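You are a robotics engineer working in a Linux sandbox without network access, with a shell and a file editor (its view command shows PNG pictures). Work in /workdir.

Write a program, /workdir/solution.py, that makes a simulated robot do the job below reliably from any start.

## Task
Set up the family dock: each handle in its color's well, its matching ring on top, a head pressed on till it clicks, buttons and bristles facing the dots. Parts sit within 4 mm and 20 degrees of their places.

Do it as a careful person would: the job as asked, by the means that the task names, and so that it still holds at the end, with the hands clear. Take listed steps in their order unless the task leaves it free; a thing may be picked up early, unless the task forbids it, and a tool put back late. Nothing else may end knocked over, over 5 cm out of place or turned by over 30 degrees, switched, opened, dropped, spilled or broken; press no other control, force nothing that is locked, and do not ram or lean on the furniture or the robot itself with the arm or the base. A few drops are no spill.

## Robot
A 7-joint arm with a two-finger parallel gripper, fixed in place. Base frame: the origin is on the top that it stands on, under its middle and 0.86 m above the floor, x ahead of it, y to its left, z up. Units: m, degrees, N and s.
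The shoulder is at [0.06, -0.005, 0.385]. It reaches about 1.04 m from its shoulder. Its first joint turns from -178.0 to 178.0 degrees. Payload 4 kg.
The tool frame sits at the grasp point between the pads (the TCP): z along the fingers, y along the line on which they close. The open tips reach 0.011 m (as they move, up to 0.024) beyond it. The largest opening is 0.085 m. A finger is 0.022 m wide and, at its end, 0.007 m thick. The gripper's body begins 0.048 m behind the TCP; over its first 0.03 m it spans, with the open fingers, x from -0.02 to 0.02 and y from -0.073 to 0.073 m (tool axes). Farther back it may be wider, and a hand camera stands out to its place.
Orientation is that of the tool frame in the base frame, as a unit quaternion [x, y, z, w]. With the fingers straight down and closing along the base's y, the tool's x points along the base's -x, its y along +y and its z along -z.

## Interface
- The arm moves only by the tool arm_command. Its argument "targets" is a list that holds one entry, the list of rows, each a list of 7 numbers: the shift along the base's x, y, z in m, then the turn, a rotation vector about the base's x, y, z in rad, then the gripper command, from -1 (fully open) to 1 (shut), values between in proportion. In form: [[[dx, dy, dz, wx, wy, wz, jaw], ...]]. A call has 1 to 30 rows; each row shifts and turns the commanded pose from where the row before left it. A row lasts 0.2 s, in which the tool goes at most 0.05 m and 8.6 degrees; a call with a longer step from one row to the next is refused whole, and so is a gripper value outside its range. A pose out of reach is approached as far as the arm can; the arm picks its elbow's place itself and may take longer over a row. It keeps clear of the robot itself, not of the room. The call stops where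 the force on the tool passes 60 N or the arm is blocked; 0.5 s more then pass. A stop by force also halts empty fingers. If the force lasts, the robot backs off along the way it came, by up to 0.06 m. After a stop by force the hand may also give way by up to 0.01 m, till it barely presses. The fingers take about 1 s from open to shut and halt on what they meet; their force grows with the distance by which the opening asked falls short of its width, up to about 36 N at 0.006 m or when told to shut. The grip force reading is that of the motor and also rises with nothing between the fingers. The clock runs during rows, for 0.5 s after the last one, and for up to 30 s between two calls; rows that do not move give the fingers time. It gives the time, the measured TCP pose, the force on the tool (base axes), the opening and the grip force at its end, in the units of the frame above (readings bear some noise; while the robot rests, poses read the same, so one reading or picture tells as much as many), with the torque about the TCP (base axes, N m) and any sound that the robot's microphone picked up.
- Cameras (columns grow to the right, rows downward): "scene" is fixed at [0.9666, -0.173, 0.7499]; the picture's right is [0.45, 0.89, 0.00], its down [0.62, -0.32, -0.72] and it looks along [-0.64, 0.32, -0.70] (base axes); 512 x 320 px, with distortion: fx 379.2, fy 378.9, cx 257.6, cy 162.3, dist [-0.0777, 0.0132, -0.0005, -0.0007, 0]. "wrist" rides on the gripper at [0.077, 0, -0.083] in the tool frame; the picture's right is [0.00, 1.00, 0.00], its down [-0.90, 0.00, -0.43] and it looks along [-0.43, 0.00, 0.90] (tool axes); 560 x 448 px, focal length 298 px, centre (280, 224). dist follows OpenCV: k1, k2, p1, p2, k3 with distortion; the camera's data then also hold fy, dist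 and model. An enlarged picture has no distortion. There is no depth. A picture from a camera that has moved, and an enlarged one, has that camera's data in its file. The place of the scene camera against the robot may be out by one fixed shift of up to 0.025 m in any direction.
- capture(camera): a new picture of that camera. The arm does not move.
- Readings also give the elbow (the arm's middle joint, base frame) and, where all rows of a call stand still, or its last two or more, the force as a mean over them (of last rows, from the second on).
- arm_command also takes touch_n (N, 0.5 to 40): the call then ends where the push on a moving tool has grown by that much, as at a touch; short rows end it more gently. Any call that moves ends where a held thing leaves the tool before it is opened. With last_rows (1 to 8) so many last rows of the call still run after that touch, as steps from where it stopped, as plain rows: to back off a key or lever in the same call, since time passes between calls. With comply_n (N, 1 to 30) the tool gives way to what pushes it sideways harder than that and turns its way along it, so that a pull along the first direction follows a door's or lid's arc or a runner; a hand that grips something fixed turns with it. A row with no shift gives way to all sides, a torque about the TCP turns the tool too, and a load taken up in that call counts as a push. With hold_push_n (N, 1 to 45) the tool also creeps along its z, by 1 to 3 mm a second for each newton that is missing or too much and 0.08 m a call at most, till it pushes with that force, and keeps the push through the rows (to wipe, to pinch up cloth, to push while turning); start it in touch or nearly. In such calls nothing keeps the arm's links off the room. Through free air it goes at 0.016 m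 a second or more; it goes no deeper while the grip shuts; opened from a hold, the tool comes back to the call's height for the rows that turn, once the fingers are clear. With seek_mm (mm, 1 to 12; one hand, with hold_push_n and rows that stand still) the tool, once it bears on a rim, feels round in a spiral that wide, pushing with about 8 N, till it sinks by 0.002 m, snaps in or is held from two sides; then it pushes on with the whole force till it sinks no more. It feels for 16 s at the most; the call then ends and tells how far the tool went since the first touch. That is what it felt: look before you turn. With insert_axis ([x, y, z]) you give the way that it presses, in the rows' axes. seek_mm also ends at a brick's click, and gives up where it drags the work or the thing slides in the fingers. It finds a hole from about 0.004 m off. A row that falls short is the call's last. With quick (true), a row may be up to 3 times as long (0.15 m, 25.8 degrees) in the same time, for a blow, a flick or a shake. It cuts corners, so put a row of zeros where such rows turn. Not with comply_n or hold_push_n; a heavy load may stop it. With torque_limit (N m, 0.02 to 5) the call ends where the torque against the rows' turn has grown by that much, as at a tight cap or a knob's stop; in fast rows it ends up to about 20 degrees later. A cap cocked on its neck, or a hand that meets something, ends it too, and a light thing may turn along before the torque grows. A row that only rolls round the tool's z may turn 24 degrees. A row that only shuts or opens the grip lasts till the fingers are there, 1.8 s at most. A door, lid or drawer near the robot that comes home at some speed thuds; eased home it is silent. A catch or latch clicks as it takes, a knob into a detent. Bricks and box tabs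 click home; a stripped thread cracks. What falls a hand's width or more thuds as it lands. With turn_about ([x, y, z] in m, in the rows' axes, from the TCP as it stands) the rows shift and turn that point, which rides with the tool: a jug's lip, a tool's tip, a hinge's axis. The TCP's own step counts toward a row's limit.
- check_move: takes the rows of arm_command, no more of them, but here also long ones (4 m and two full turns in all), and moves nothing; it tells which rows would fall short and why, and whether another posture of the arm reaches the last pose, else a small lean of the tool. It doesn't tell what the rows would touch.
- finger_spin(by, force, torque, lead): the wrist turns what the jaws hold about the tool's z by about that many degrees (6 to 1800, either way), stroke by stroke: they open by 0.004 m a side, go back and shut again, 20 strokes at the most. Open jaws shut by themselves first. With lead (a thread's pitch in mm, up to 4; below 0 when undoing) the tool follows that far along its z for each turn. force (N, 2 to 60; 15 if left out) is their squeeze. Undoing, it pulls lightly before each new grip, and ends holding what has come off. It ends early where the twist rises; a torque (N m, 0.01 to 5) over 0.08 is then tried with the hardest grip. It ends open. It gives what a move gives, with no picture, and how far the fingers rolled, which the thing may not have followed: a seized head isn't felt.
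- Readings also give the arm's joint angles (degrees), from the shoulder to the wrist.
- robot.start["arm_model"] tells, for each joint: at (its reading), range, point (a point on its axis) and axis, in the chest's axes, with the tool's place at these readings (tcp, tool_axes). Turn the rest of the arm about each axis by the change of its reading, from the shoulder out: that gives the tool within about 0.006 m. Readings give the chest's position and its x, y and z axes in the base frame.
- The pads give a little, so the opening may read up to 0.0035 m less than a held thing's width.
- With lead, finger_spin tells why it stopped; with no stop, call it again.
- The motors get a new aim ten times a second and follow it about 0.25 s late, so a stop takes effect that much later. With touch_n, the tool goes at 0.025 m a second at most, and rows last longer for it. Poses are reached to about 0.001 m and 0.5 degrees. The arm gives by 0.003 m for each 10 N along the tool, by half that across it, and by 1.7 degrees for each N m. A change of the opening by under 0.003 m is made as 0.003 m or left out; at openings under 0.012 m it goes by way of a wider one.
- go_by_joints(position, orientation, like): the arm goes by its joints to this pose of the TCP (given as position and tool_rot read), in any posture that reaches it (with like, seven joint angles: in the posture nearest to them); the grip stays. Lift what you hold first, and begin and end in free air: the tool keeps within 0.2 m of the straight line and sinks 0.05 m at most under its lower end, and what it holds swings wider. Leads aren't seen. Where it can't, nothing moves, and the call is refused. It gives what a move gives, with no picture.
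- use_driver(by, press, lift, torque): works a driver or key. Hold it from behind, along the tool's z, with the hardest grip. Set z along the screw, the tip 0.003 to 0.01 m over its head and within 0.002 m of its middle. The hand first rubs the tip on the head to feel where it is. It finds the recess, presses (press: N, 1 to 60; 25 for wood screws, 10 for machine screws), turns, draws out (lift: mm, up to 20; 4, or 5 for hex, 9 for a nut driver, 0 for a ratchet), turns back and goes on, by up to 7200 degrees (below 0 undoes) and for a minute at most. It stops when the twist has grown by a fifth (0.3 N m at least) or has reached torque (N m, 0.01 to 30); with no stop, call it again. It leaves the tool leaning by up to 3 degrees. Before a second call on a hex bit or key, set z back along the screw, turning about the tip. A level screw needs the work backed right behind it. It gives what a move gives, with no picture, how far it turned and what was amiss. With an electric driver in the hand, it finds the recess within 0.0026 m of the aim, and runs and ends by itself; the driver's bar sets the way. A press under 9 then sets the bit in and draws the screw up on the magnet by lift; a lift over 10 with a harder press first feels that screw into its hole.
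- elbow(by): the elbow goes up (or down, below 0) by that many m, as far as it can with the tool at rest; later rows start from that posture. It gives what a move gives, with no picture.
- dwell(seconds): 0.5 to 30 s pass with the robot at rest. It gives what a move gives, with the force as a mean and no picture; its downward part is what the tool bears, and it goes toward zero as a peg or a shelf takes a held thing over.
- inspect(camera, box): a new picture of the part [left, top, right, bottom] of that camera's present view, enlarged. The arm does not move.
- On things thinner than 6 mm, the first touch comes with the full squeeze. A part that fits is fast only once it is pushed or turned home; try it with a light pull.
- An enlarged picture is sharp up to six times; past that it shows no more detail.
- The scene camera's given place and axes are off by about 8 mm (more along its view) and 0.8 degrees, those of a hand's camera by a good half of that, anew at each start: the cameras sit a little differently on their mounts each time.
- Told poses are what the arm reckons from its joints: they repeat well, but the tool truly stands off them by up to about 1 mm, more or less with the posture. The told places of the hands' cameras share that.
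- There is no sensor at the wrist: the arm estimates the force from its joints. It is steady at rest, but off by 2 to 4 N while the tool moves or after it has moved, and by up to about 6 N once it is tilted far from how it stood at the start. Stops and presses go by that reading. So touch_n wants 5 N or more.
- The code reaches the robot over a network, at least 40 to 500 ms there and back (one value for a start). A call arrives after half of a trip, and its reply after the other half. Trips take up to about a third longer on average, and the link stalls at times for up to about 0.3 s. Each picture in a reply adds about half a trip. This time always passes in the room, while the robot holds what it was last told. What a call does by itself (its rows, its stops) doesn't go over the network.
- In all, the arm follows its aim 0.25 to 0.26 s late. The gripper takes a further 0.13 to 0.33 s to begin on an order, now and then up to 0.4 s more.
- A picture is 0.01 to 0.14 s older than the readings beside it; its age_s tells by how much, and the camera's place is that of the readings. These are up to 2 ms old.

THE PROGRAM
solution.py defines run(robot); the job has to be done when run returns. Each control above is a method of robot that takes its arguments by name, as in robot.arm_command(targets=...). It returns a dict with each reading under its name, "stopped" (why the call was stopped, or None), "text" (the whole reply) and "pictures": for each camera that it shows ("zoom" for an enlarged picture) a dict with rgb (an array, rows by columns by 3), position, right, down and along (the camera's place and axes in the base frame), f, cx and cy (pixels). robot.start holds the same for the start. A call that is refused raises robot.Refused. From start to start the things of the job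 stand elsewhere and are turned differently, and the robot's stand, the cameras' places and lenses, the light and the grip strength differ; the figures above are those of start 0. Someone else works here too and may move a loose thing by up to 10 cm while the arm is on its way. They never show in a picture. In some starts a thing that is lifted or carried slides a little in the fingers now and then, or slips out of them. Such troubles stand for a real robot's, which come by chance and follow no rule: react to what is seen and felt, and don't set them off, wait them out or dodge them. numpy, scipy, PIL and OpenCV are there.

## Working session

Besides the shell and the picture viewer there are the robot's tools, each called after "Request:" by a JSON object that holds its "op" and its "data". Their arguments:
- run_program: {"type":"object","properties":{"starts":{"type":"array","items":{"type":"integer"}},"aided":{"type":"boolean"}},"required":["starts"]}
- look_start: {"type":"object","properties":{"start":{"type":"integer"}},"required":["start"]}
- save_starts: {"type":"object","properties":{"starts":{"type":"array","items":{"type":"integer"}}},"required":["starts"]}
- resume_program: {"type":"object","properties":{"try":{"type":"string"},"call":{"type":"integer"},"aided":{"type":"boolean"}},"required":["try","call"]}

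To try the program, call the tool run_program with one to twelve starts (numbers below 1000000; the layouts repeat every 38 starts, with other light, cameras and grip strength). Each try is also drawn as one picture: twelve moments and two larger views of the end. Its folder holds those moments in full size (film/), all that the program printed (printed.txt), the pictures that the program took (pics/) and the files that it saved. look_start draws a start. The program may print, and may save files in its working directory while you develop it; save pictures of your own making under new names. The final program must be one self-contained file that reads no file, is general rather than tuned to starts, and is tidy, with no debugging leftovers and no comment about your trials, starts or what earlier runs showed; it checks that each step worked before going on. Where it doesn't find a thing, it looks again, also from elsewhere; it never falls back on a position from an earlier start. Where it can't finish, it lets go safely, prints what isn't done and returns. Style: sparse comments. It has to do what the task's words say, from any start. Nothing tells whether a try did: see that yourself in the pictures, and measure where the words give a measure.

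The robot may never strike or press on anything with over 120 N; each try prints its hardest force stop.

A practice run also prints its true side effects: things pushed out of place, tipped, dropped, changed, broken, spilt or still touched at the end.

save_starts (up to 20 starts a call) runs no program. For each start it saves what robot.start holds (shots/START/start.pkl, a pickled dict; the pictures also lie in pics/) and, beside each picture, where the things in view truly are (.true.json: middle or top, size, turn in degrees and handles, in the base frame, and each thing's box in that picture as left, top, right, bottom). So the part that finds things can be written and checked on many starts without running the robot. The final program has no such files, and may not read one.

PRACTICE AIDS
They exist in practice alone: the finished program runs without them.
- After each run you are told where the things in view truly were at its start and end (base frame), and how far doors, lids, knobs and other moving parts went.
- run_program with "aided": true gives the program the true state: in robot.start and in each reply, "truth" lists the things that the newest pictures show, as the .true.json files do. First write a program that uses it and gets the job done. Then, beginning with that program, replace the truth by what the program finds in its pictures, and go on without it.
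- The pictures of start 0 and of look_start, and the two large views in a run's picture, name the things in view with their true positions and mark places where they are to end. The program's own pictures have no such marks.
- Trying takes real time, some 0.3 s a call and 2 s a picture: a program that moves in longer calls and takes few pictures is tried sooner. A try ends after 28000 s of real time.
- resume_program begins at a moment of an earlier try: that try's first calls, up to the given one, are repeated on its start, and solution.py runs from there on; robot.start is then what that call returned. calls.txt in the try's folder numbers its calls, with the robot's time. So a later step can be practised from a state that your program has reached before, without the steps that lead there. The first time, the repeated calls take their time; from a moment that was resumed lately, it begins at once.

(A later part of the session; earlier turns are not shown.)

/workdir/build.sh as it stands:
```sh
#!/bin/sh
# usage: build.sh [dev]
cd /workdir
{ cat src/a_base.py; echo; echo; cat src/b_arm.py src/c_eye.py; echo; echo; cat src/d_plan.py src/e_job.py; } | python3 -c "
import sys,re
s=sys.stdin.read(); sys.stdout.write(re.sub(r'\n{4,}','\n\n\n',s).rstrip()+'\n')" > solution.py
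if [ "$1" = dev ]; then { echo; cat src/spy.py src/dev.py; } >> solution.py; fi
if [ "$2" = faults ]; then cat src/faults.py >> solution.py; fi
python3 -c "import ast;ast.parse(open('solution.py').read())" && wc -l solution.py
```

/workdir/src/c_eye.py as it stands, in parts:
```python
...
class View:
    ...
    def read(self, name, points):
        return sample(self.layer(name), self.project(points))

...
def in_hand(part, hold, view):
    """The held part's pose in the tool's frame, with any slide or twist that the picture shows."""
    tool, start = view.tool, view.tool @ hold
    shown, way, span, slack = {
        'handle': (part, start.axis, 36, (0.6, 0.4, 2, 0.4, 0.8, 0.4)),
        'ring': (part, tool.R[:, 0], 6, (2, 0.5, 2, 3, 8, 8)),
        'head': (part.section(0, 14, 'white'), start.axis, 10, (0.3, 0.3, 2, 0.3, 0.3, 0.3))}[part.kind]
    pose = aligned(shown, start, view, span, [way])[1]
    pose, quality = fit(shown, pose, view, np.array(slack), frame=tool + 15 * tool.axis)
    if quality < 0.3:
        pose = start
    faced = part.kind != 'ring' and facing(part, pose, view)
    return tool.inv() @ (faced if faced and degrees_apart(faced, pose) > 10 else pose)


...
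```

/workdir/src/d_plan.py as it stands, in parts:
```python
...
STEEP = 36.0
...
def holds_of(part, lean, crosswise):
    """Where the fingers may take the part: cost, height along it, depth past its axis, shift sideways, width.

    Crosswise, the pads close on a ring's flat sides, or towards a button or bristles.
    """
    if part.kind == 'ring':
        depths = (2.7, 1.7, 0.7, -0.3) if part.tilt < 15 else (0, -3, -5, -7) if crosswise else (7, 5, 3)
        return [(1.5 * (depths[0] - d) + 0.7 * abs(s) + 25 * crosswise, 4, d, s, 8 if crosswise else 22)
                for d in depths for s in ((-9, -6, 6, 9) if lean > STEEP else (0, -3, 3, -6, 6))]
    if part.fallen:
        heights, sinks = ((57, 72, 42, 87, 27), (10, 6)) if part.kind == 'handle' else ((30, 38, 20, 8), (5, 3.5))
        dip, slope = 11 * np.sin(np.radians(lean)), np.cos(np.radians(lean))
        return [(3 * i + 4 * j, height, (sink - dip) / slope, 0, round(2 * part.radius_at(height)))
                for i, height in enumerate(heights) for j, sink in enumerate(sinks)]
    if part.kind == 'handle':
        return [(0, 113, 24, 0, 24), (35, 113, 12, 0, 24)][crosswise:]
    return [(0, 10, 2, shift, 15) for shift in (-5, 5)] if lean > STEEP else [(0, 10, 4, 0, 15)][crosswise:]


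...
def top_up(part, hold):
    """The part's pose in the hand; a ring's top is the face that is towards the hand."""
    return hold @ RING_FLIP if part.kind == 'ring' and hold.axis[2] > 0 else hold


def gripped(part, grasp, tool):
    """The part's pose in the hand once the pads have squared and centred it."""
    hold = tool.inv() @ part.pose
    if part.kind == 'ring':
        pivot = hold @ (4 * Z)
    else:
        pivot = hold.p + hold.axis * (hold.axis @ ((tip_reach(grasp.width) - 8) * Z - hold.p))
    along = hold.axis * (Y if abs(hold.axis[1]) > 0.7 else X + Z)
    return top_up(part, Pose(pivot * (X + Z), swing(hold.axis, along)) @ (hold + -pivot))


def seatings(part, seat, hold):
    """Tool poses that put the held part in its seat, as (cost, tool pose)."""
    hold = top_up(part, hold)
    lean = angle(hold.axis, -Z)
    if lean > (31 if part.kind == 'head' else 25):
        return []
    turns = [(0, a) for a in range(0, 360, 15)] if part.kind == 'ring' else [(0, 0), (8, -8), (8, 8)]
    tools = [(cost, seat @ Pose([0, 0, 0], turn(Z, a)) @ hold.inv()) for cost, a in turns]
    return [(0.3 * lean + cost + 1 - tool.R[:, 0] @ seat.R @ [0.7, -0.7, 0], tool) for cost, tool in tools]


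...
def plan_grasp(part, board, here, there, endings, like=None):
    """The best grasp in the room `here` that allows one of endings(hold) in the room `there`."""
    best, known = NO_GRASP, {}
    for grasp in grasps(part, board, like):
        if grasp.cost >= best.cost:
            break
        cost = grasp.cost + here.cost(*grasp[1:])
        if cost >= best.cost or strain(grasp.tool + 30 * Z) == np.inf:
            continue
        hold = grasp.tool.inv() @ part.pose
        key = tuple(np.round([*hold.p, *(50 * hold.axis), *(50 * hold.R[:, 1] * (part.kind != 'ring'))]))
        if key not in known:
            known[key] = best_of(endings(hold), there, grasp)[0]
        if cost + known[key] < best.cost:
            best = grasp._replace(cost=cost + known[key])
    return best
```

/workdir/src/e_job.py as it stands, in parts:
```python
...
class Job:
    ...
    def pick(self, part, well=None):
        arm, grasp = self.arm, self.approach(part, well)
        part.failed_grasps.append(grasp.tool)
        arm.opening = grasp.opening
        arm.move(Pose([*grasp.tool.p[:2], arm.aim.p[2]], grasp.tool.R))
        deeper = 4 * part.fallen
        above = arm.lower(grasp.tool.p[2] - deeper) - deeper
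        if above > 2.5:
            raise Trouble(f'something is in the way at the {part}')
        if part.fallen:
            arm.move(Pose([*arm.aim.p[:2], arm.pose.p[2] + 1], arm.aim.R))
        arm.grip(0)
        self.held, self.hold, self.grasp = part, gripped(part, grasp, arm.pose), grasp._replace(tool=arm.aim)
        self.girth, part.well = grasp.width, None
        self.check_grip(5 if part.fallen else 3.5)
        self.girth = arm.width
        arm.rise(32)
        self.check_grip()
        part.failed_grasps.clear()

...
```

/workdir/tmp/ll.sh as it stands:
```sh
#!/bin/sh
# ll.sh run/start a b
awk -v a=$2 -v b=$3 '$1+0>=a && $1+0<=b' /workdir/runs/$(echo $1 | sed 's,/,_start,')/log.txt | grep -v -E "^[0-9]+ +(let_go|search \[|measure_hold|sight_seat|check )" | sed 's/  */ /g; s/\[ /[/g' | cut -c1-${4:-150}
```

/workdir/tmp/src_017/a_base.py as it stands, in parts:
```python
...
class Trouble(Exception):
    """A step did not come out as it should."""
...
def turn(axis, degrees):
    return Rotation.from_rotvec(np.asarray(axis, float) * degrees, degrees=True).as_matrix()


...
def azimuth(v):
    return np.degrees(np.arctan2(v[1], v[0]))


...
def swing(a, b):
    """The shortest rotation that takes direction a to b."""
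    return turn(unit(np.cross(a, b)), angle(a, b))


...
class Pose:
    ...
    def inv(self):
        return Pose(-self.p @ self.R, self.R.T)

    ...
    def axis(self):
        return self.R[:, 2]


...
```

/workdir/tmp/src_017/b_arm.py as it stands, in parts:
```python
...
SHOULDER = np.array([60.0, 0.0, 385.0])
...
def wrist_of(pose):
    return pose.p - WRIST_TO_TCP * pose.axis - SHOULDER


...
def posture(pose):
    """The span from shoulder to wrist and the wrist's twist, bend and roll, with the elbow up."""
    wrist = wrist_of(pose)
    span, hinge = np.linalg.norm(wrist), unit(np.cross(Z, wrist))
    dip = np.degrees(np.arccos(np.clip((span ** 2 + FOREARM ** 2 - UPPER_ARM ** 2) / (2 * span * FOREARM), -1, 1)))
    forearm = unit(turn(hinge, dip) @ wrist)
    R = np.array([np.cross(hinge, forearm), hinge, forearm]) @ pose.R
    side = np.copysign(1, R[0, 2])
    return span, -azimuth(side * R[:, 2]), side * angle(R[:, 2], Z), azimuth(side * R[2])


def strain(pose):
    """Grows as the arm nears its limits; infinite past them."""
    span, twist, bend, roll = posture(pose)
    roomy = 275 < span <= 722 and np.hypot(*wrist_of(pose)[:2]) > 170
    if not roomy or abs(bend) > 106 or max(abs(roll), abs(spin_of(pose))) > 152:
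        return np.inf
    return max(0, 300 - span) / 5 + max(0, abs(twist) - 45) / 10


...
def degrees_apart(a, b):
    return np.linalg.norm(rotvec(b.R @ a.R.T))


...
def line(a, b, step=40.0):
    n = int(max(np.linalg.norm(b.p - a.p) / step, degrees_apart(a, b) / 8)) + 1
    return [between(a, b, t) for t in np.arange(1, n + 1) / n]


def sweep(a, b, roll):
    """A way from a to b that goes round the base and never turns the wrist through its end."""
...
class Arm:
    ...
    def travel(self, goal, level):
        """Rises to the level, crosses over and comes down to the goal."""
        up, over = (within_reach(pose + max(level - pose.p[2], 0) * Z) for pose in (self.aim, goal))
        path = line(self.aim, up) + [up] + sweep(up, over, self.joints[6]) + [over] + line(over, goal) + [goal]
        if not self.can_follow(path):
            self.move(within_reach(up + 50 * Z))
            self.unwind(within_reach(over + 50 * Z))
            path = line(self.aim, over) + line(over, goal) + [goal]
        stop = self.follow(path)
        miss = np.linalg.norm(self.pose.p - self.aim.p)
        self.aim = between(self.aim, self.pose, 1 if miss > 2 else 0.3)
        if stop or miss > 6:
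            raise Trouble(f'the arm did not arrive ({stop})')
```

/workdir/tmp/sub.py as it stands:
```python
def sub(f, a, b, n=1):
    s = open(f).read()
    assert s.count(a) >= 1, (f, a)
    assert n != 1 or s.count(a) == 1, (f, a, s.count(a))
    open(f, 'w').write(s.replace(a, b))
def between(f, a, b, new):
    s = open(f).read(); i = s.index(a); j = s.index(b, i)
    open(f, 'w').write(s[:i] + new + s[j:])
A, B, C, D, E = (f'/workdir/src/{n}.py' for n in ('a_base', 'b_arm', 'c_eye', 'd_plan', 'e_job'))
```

```bash
cd /workdir; tmp/ll.sh 018/6 109 114; tmp/ll.sh 018/6 169 180 | grep -E "ident|approach|lower|grip"; echo; tmp/ll.sh 018/6 286 312 | grep -v facing;  echo; tmp/ll.sh 018/30 305 322 | grep -v facing
```

```text
109 upright_fit purple handle q0.95 d[0.6 1. 0.7] c[85. 40.8 94.7] t0 y0 | true d[-0. -1.3 -1.1] t0 y2
109 facing -2
109 judge -> None
109 set_aside pink ring
112 identify pink ring q0.99 c[60.1 -105.3 11.6] t58 y0 | true d[-0.8 -1.1 0. ] t58 y32
112 approach -> cost 33 yaw -90 lean 8 open 32.0 at [-6. 0. 21.2] q[48. 57. 41. 90. -26. 49. -92.]
114 lower -> 2.6 side [0.3 0. ] F[-2.7 2.3 3.8] w32.0
114 !! Trouble something is in the way at the pink ring
172 identify pink ring q0.96 c[59.2 -105.4 11.6] t58 y0 | true d[0.3 -1. 0. ] t57 y32
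172 approach -> cost 33 yaw 90 lean 8 open 32.0 at [6. 0. 21.2] q[18. 49. -4. 92. 16. 42. 58.]
174 lower -> -0.5 side [0.7 -0.3] F[-1.7 1.5 1. ] w31.6
175 grip -> 0 w22.2

286 identify white head q0.97 c[234.5 -67.3 49.5] t0 y-0 | true d[-0.3 -3. 0.1] t0 y-0
286 approach -> cost 8 yaw -60 lean 8 open 30.0 at [3.6 0. -6.8] q[28. 67. 27. 50. -20. 65. -69.]
288 lower -> -0.2 side [-0.2 -0.1] F[-1.8 1. 1.5] w30.0
289 grip -> 0 w15.2
293 in_hand white head q0.93 d[-0.2 -0.2 0.7] a0.1/0 c[-83.4 40.2 247.9] t0 y-0 | true d[0.2 -2.7 0.7] t0 y2
294 track_dock [0.2 0.2]
294 top q0.93 c[-82.8 40.6 94. ] t0 y0 | true d[-0.6 -1.2 -0.4] t0 y-0
297 lower -> 31.3 side [0.9 0.3] F[-2.7 1.6 2.9] w15.2
298 lower -> 31.3 side [0.8 0.5] F[-0.7 1.2 1.1] w15.2
301 lower -> 31.0 side [0.5 0. ] F[-2. 0.7 3. ] w15.2
302 lower -> 31.0 side [0.1 0.3] F[-4.2 0.7 1.4] w15.2
305 lower -> 31.1 side [1. 0.4] F[-3.2 1.8 2.9] w15.2
306 lower -> 31.1 side [0.3 0.2] F[-1.9 0.3 1.8] w15.2
309 lower -> 27.1 side [0.2 0.7] F[-4.4 0.7 4.3] w15.2
309 press 176.74 40

305 grip -> 0 w15.6
309 in_hand white head q0.96 d[-0.1 0.4 0.8] a0.1/0 c[-84. 40.7 248. ] t0 y-0 | true d[0.4 -2.2 0.3] t0 y-1
310 track_dock [0.2 0.2]
310 top q0.97 c[-83.6 40.1 94. ] t0 y0 | true d[-0.2 -0.2 -0.7] t0 y4
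313 lower -> 31.1 side [0.1 1.3] F[1.2 1.9 0.6] w15.6
314 lower -> 30.8 side [0.1 1.1] F[0. 1.6 0.4] w15.6
317 lower -> 31.0 side [-0.1 0.6] F[-0.6 1.3 0.5] w15.6
318 lower -> 25.0 side [0.2 0.4] F[0. 0.9 -0.5] w15.6
318 press 177.37 40
```

```bash
cd /workdir; python3 - <<'E'
exec(open('/workdir/tmp/sub.py').read())
sub(B, """    roomy = 275 < span <= 722 and np.hypot(*wrist_of(pose)[:2]) > 170
""", """    wrist = wrist_of(pose)
    out = np.hypot(*wrist[:2])
    roomy = span <= 722 and out > 170 and np.hypot(out, max(wrist[2], 0)) > 243
""")
sub(B, """        path = line(self.aim, up) + [up] + sweep(up, over, self.joints[6]) + [over] + line(over, goal) + [goal]
""", """        # Far to the left the elbow is next to the robot's post: it swings clear before anything else.
        left, foot = azimuth(up.p - SHOULDER), Pose(SHOULDER)
        back = min(max(azimuth(over.p - SHOULDER), 80) - left, 0)
        clear = foot @ Pose([0, 0, 0], turn(Z, back)) @ foot.inv() @ up
        path = line(self.aim, up) + sweep(up, clear, self.joints[6]) + sweep(clear, over, self.joints[6])
        path += [over] + line(over, goal) + [goal]
""")
sub(D, """    along = hold.axis * (Y if abs(hold.axis[1]) > 0.7 else X + Z)
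    return top_up(part, Pose(pivot * (X + Z), swing(hold.axis, along)) @ (hold + -pivot))
""", """    along = hold.axis * (Y if abs(hold.axis[1]) > 0.7 else X + Z)
    hold = top_up(part, Pose(pivot * (X + Z), swing(hold.axis, along)) @ (hold + -pivot))
    if part.kind == 'head' and hold.axis[2] < -0.9:  # the fingers' links leave the bristles only so much play
        off = (azimuth(hold.R[:, 1]) + 90) % 180 - 90
        hold = hold @ Pose([0, 0, 0], turn(Z, off - np.clip(off, -23, 23)))
    return hold
""")
sub(D, """    turns = [(0, a) for a in range(0, 360, 15)] if part.kind == 'ring' else [(0, 0), (8, -8), (8, 8)]
""", """    turns = {'handle': [(0, 0), (8, -8), (8, 8)], 'ring': [(0, a) for a in range(0, 360, 15)],
             'head': [(0, 0), (3, -7), (3, 7), (20, -11), (20, 11)]}[part.kind]
""")
sub(D, "hold = grasp.tool.inv() @ part.pose\n        key", "hold = gripped(part, grasp, grasp.tool)\n        key")
sub(D, """        return [(1.5 * (depths[0] - d) + 0.7 * abs(s) + 25 * crosswise, 4, d, s, 8 if crosswise else 22)
                for d in depths for s in ((-9, -6, 6, 9) if lean > STEEP else (0, -3, 3, -6, 6))]
""", """        shifts = (6, 9) if lean > STEEP else (0, 3, 6) if part.tilt < 15 else (0, 3, 6, 8.5)
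        return [(1.5 * (depths[0] - d) + 0.7 * abs(s) + 25 * crosswise, 4, d, s, 8 if crosswise else 22)
                for d in depths for s in {side * shift for shift in shifts for side in (-1, 1)}]
""")
sub(C, "degrees_apart(faced, pose) > 10 else pose", "degrees_apart(faced, pose) > 21 else pose")
sub(E, """        if above > 2.5:
            raise Trouble(f'something is in the way at the {part}')
        if part.fallen:
""", """        if above > (2.5 if part.tilt < 15 else 4):
            raise Trouble(f'something is in the way at the {part}')
        if part.fallen or above > 1.5:
""")
E
./build.sh dev; cat tmp/tplan.py; cat tmp/tp6.py
```

```text
1753 solution.py
exec(open('/workdir/tmp/vis.py').read())
from functools import partial
np.set_printoptions(suppress=True,precision=1)
def layout(s):
    L={}
    for c in ('scene','wrist'):
        for t in json.load(open(f'/workdir/shots/{s}/pics/000_{c}.true.json'))['things']:
            if 'yaw' in t and t['name'] not in L: L[t['name']]=t
    B=true_board(list(L.values()))
    parts=[Part('handle',c,B@Pose([*xy,12])) for c,xy in zip(HUES,[(-170,-45),(-170,50),(-235,50),(-235,-45)])]
    parts+=[Part('head','white',B@Pose([*xy,12])) for xy in [(170,-65.5),(235,-65.5),(170,78.5),(235,78.5)]]
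    for c in HUES:
        t=L.get(c+' marker ring')
        if not t: continue
        b=B.inv()@(np.array(t['centre'])*1e3); a=Z
        o=np.sign(b[1])*Y if abs(b[1])>100 else np.sign(b[0])*X
        if t['tilt'] not in (0,180): a=o*np.sin(np.radians(t['tilt']))+Z*abs(np.cos(np.radians(t['tilt'])))
        parts.append(Part('ring',c,B@Pose(b-4*a,swing(Z,a))))
    return B,parts
def desc(B,part,g):
    if g is None or g.tool is None: return 'NONE'
    t=B.inv()@g[1]; h=g[1].inv()@part.centre
    return f"c{g[0]:.0f} yaw{azimuth(t.R[:,0]):.0f} lean{angle(t.axis,-Z):.0f} x{h[0]:.0f} w{g[3]:.0f}"
if __name__=='__main__':
  for s in map(int,sys.argv[1:]):
    B,parts=layout(s); t0=time.time()
    seat=lambda p,i: B@Pose([*WELLS[i][:2],SEATS[p.kind]])
    idx={c:i for i,c in enumerate(HUES)}
    oth=lambda p:[q for q in parts if q is not p]
    spots=B@np.array([[60,-160,0.],[0,-160,0]])
    early={p:plan_grasp(p,B,Room(B,oth(p)),Room(B,oth(p)),partial(puttings,p,spots,B)) for p in parts[8:]}
    out=[]
    for p in parts[:4]:
        r=Room(B,oth(p)); g=plan_grasp(p,B,r,r,partial(seatings,p,seat(p,idx[p.colour]))); 
        if g.cost>8: out.append(p.colour+' '+desc(B,p,g))
        p.pose=seat(p,idx[p.colour])
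    if out: print(s,'handles',out)
    for p in parts[8:]:
        r=Room(B,oth(p)); r2=Room(B,[q for q in oth(p) if q is not parts[idx[p.colour]]]); g=plan_grasp(p,B,r,r2,partial(seatings,p,seat(p,idx[p.colour]))) if p.tilt<15 else None
        if g and g[0]<12: continue
        g2=plan_grasp(p,B,r,r,partial(puttings,p,spots,B))
        print(s,p,B.inv()@p.centre,round(p.tilt),'| direct',desc(B,p,g),'| late',desc(B,p,g2),'| early',desc(B,p,early[p]))
    parts=parts[:8]; out=[]
    left=parts[4:]
    for i in (3,2,1,0):
        gs=[(plan_grasp(p,B,Room(B,oth(p)),Room(B,[q for q in oth(p) if q is not parts[i]]),partial(seatings,p,seat(p,i))),p) for p in left]
        g,p=min(gs,key=lambda t:t[0][0]); left.remove(p)
        if g.cost>0: out.append(desc(B,p,g))
        p.pose=seat(p,i)
    if out or time.time()-t0>15: print(s,'heads',out,round(time.time()-t0,1))
exec(open('/workdir/tmp/tplan.py').read().split("if __name__")[0])
B,parts=layout(8)
seat=lambda p,i: B@Pose([*WELLS[i][:2],SEATS[p.kind]])
spots=B@np.array([[60,-160,0.],[0,-160,0]])
p=parts[-1]; early=[copy.copy(q) for q in parts[:-1]]
for i,q in enumerate(parts[:4]): q.pose=seat(q,i)
for xy in [(-120.6,-28.3),(-120.8,-28.1),(-121,-27.5),(-121.5,-27),(-120,-27),(-122,-28),(-122,-30)]:
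    p.pose=B@Pose([*xy,12])
    r=Room(B,parts[:8]); r2=Room(B,parts[:3]+parts[4:8]); r0=Room(B,early)
    print(xy,'direct',desc(B,p,plan_grasp(p,B,r,r2,partial(seatings,p,seat(p,3)))),'| late',desc(B,p,plan_grasp(p,B,r,r,partial(puttings,p,spots,B))),'| early',desc(B,p,plan_grasp(p,B,r0,r0,partial(puttings,p,spots,B))))
```

```bash
cd /workdir; python3 - <<'E'
exec(open('/workdir/tmp/sub.py').read())
sub(B, """        path = line(self.aim, up) + sweep(up, clear, self.joints[6]) + sweep(clear, over, self.joints[6])
        path += [over] + line(over, goal) + [goal]
""", """        path = line(self.aim, up) + [up] + (sweep(up, clear, self.joints[6]) if back else [])
        path += sweep(clear, over, self.joints[6]) + [over] + line(over, goal) + [goal]
""")
E
./build.sh dev; cd tmp; (python3 tplan.py $(seq 0 18) > o1.txt & python3 tplan.py $(seq 19 37) > o2.txt; wait); cat o1.txt o2.txt | grep -v heads | sed 's/  */ /g; s/ w22//g; s/yaw/y/g; s/lean/l/g' | awk '{print substr($0,1,135)}' | grep -E "NONE.*NONE|late c([3-9][0-9]|2[0-9])|handles"; cat o1.txt o2.txt | grep heads | sed 's/ w15//g; s/yaw/y/g; s/lean/l/g; s/ x[-0-9]*//g' | cut -d' ' -f3- | sed 's/\] .*//' | sort | uniq -c
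```

```text
1753 solution.py
0 handles ['purple c12 y45 l8 x5 w24']
1 pink ring [ -25.8 -105.8 11. ] 53 | direct NONE | late c21 y90 l0 x8 | early c21 y90 l0 x8
2 handles ['purple c12 y45 l8 x5 w24']
2 green ring [ 54. 111. 4.] 0 | direct c20 y90 l0 x-3 | late c20 y90 l0 x-3 | early c12 y-90 l0 x3
2 purple ring [-266. 114. 4.] 0 | direct c31 y90 l8 x0 | late c30 y90 l8 x0 | early c50 y105 l8 x6
3 handles ['purple c8 y-45 l0 x0 w24']
6 handles ['purple c8 y-45 l0 x0 w24']
6 pink ring [ 60. -105. 12.] 58 | direct NONE | late c21 y90 l8 x8 | early c21 y90 l8 x8
6 blue ring [287. 65. 4.] 0 | direct c24 y-15 l15 x-6 | late c22 y-15 l15 x-6 | early c22 y-15 l15 x-6
7 handles ['purple c8 y-45 l0 x0 w24']
8 handles ['purple c8 y-45 l0 x0 w24']
8 purple ring [-121. -28. 16.] 0 | direct c25 y180 l0 x0 | late c26 y180 l0 x0 | early c38 y-0 l15 x3
9 pink ring [-220.2 -109.3 10. ] 90 | direct NONE | late c42 y-0 l8 x-0 w8 | early NONE
11 green ring [-218. -106. 11.] 53 | direct NONE | late c23 y-90 l0 x-8 | early c34 y-90 l8 x-8
12 purple ring [ 218.9 -105.8 12. ] 58 | direct NONE | late c21 y90 l0 x8 | early c21 y90 l0 x8
13 handles ['purple c12 y45 l8 x5 w24']
15 pink ring [ 65. 110. 10.] 90 | direct NONE | late c25 y90 l0 x-3 | early c17 y-90 l0 x3
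15 green ring [-28. 93. 16.] 0 | direct c24 y90 l15 x6 | late c22 y90 l15 x6 | early c2 y90 l0 x0
16 handles ['purple c8 y-45 l0 x0 w24']
20 handles ['purple c8 y-45 l0 x0 w24']
20 purple ring [ 77. 111. 10.] 90 | direct NONE | late c25 y90 l0 x-3 | early c17 y-90 l0 x3
21 handles ['purple c8 y-45 l0 x0 w24']
22 handles ['purple c8 y-45 l0 x0 w24']
22 purple ring [-263. 106. 11.] 63 | direct NONE | late c24 y-85 l15 x8 | early NONE
23 handles ['purple c8 y-45 l0 x0 w24']
23 pink ring [-39. 120. 4.] 0 | direct c20 y90 l0 x6 | late c21 y90 l0 x6 | early c13 y90 l8 x3
24 handles ['purple c8 y-45 l0 x0 w24']
25 handles ['purple c8 y-45 l0 x0 w24']
25 green ring [30. 95. 16.] 0 | direct c20 y90 l8 x-6 | late c20 y90 l8 x-6 | early c2 y90 l0 x0
26 handles ['purple c8 y-45 l0 x0 w24']
26 purple ring [-224. -106. 11.] 51 | direct NONE | late c25 y90 l22 x8 | early NONE
28 handles ['purple c8 y-45 l0 x0 w24']
28 green ring [-204. -106. 11.] 61 | direct NONE | late c25 y90 l15 x8 | early c29 y-90 l0 x-8
29 handles ['purple c12 y45 l8 x5 w24']
29 green ring [-34. 127. 4.] 0 | direct NONE | late NONE | early c28 y90 l8 x6
31 handles ['purple c8 y-45 l0 x0 w24']
31 purple ring [-252. -112. 4.] 0 | direct c25 y90 l22 x6 | late c21 y90 l22 x6 | early c95 y-75 l47 x9
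32 handles ['purple c8 y-45 l0 x0 w24']
32 pink ring [-208. -105. 12.] 58 | direct NONE | late c25 y90 l15 x8 | early c52 y-98 l13 x-8
32 green ring [101. 113. 4.] 0 | direct NONE | late NONE | early c10 y-90 l0 x0
33 handles ['purple c12 y45 l8 x5 w24']
36 handles ['purple c8 y-45 l0 x0 w24']
      5 ['c4 y-60 l0', 'c11 y-60 l8', 'c11 y-60 l8', 'c11 y-60 l8'
      5 ['c4 y-60 l0', 'c11 y-60 l8', 'c11 y-60 l8', 'c19 y-120 l22'
     19 ['c4 y-60 l0', 'c11 y-60 l8', 'c11 y-60 l8', 'c20 y-120 l22'
      8 ['c4 y-60 l0', 'c11 y-60 l8', 'c11 y-60 l8', 'c23 y-120 l22'
      1 ['c4 y-60 l0', 'c17 y-60 l22', 'c66 y60 l8', 'c18 y-120 l22'
```

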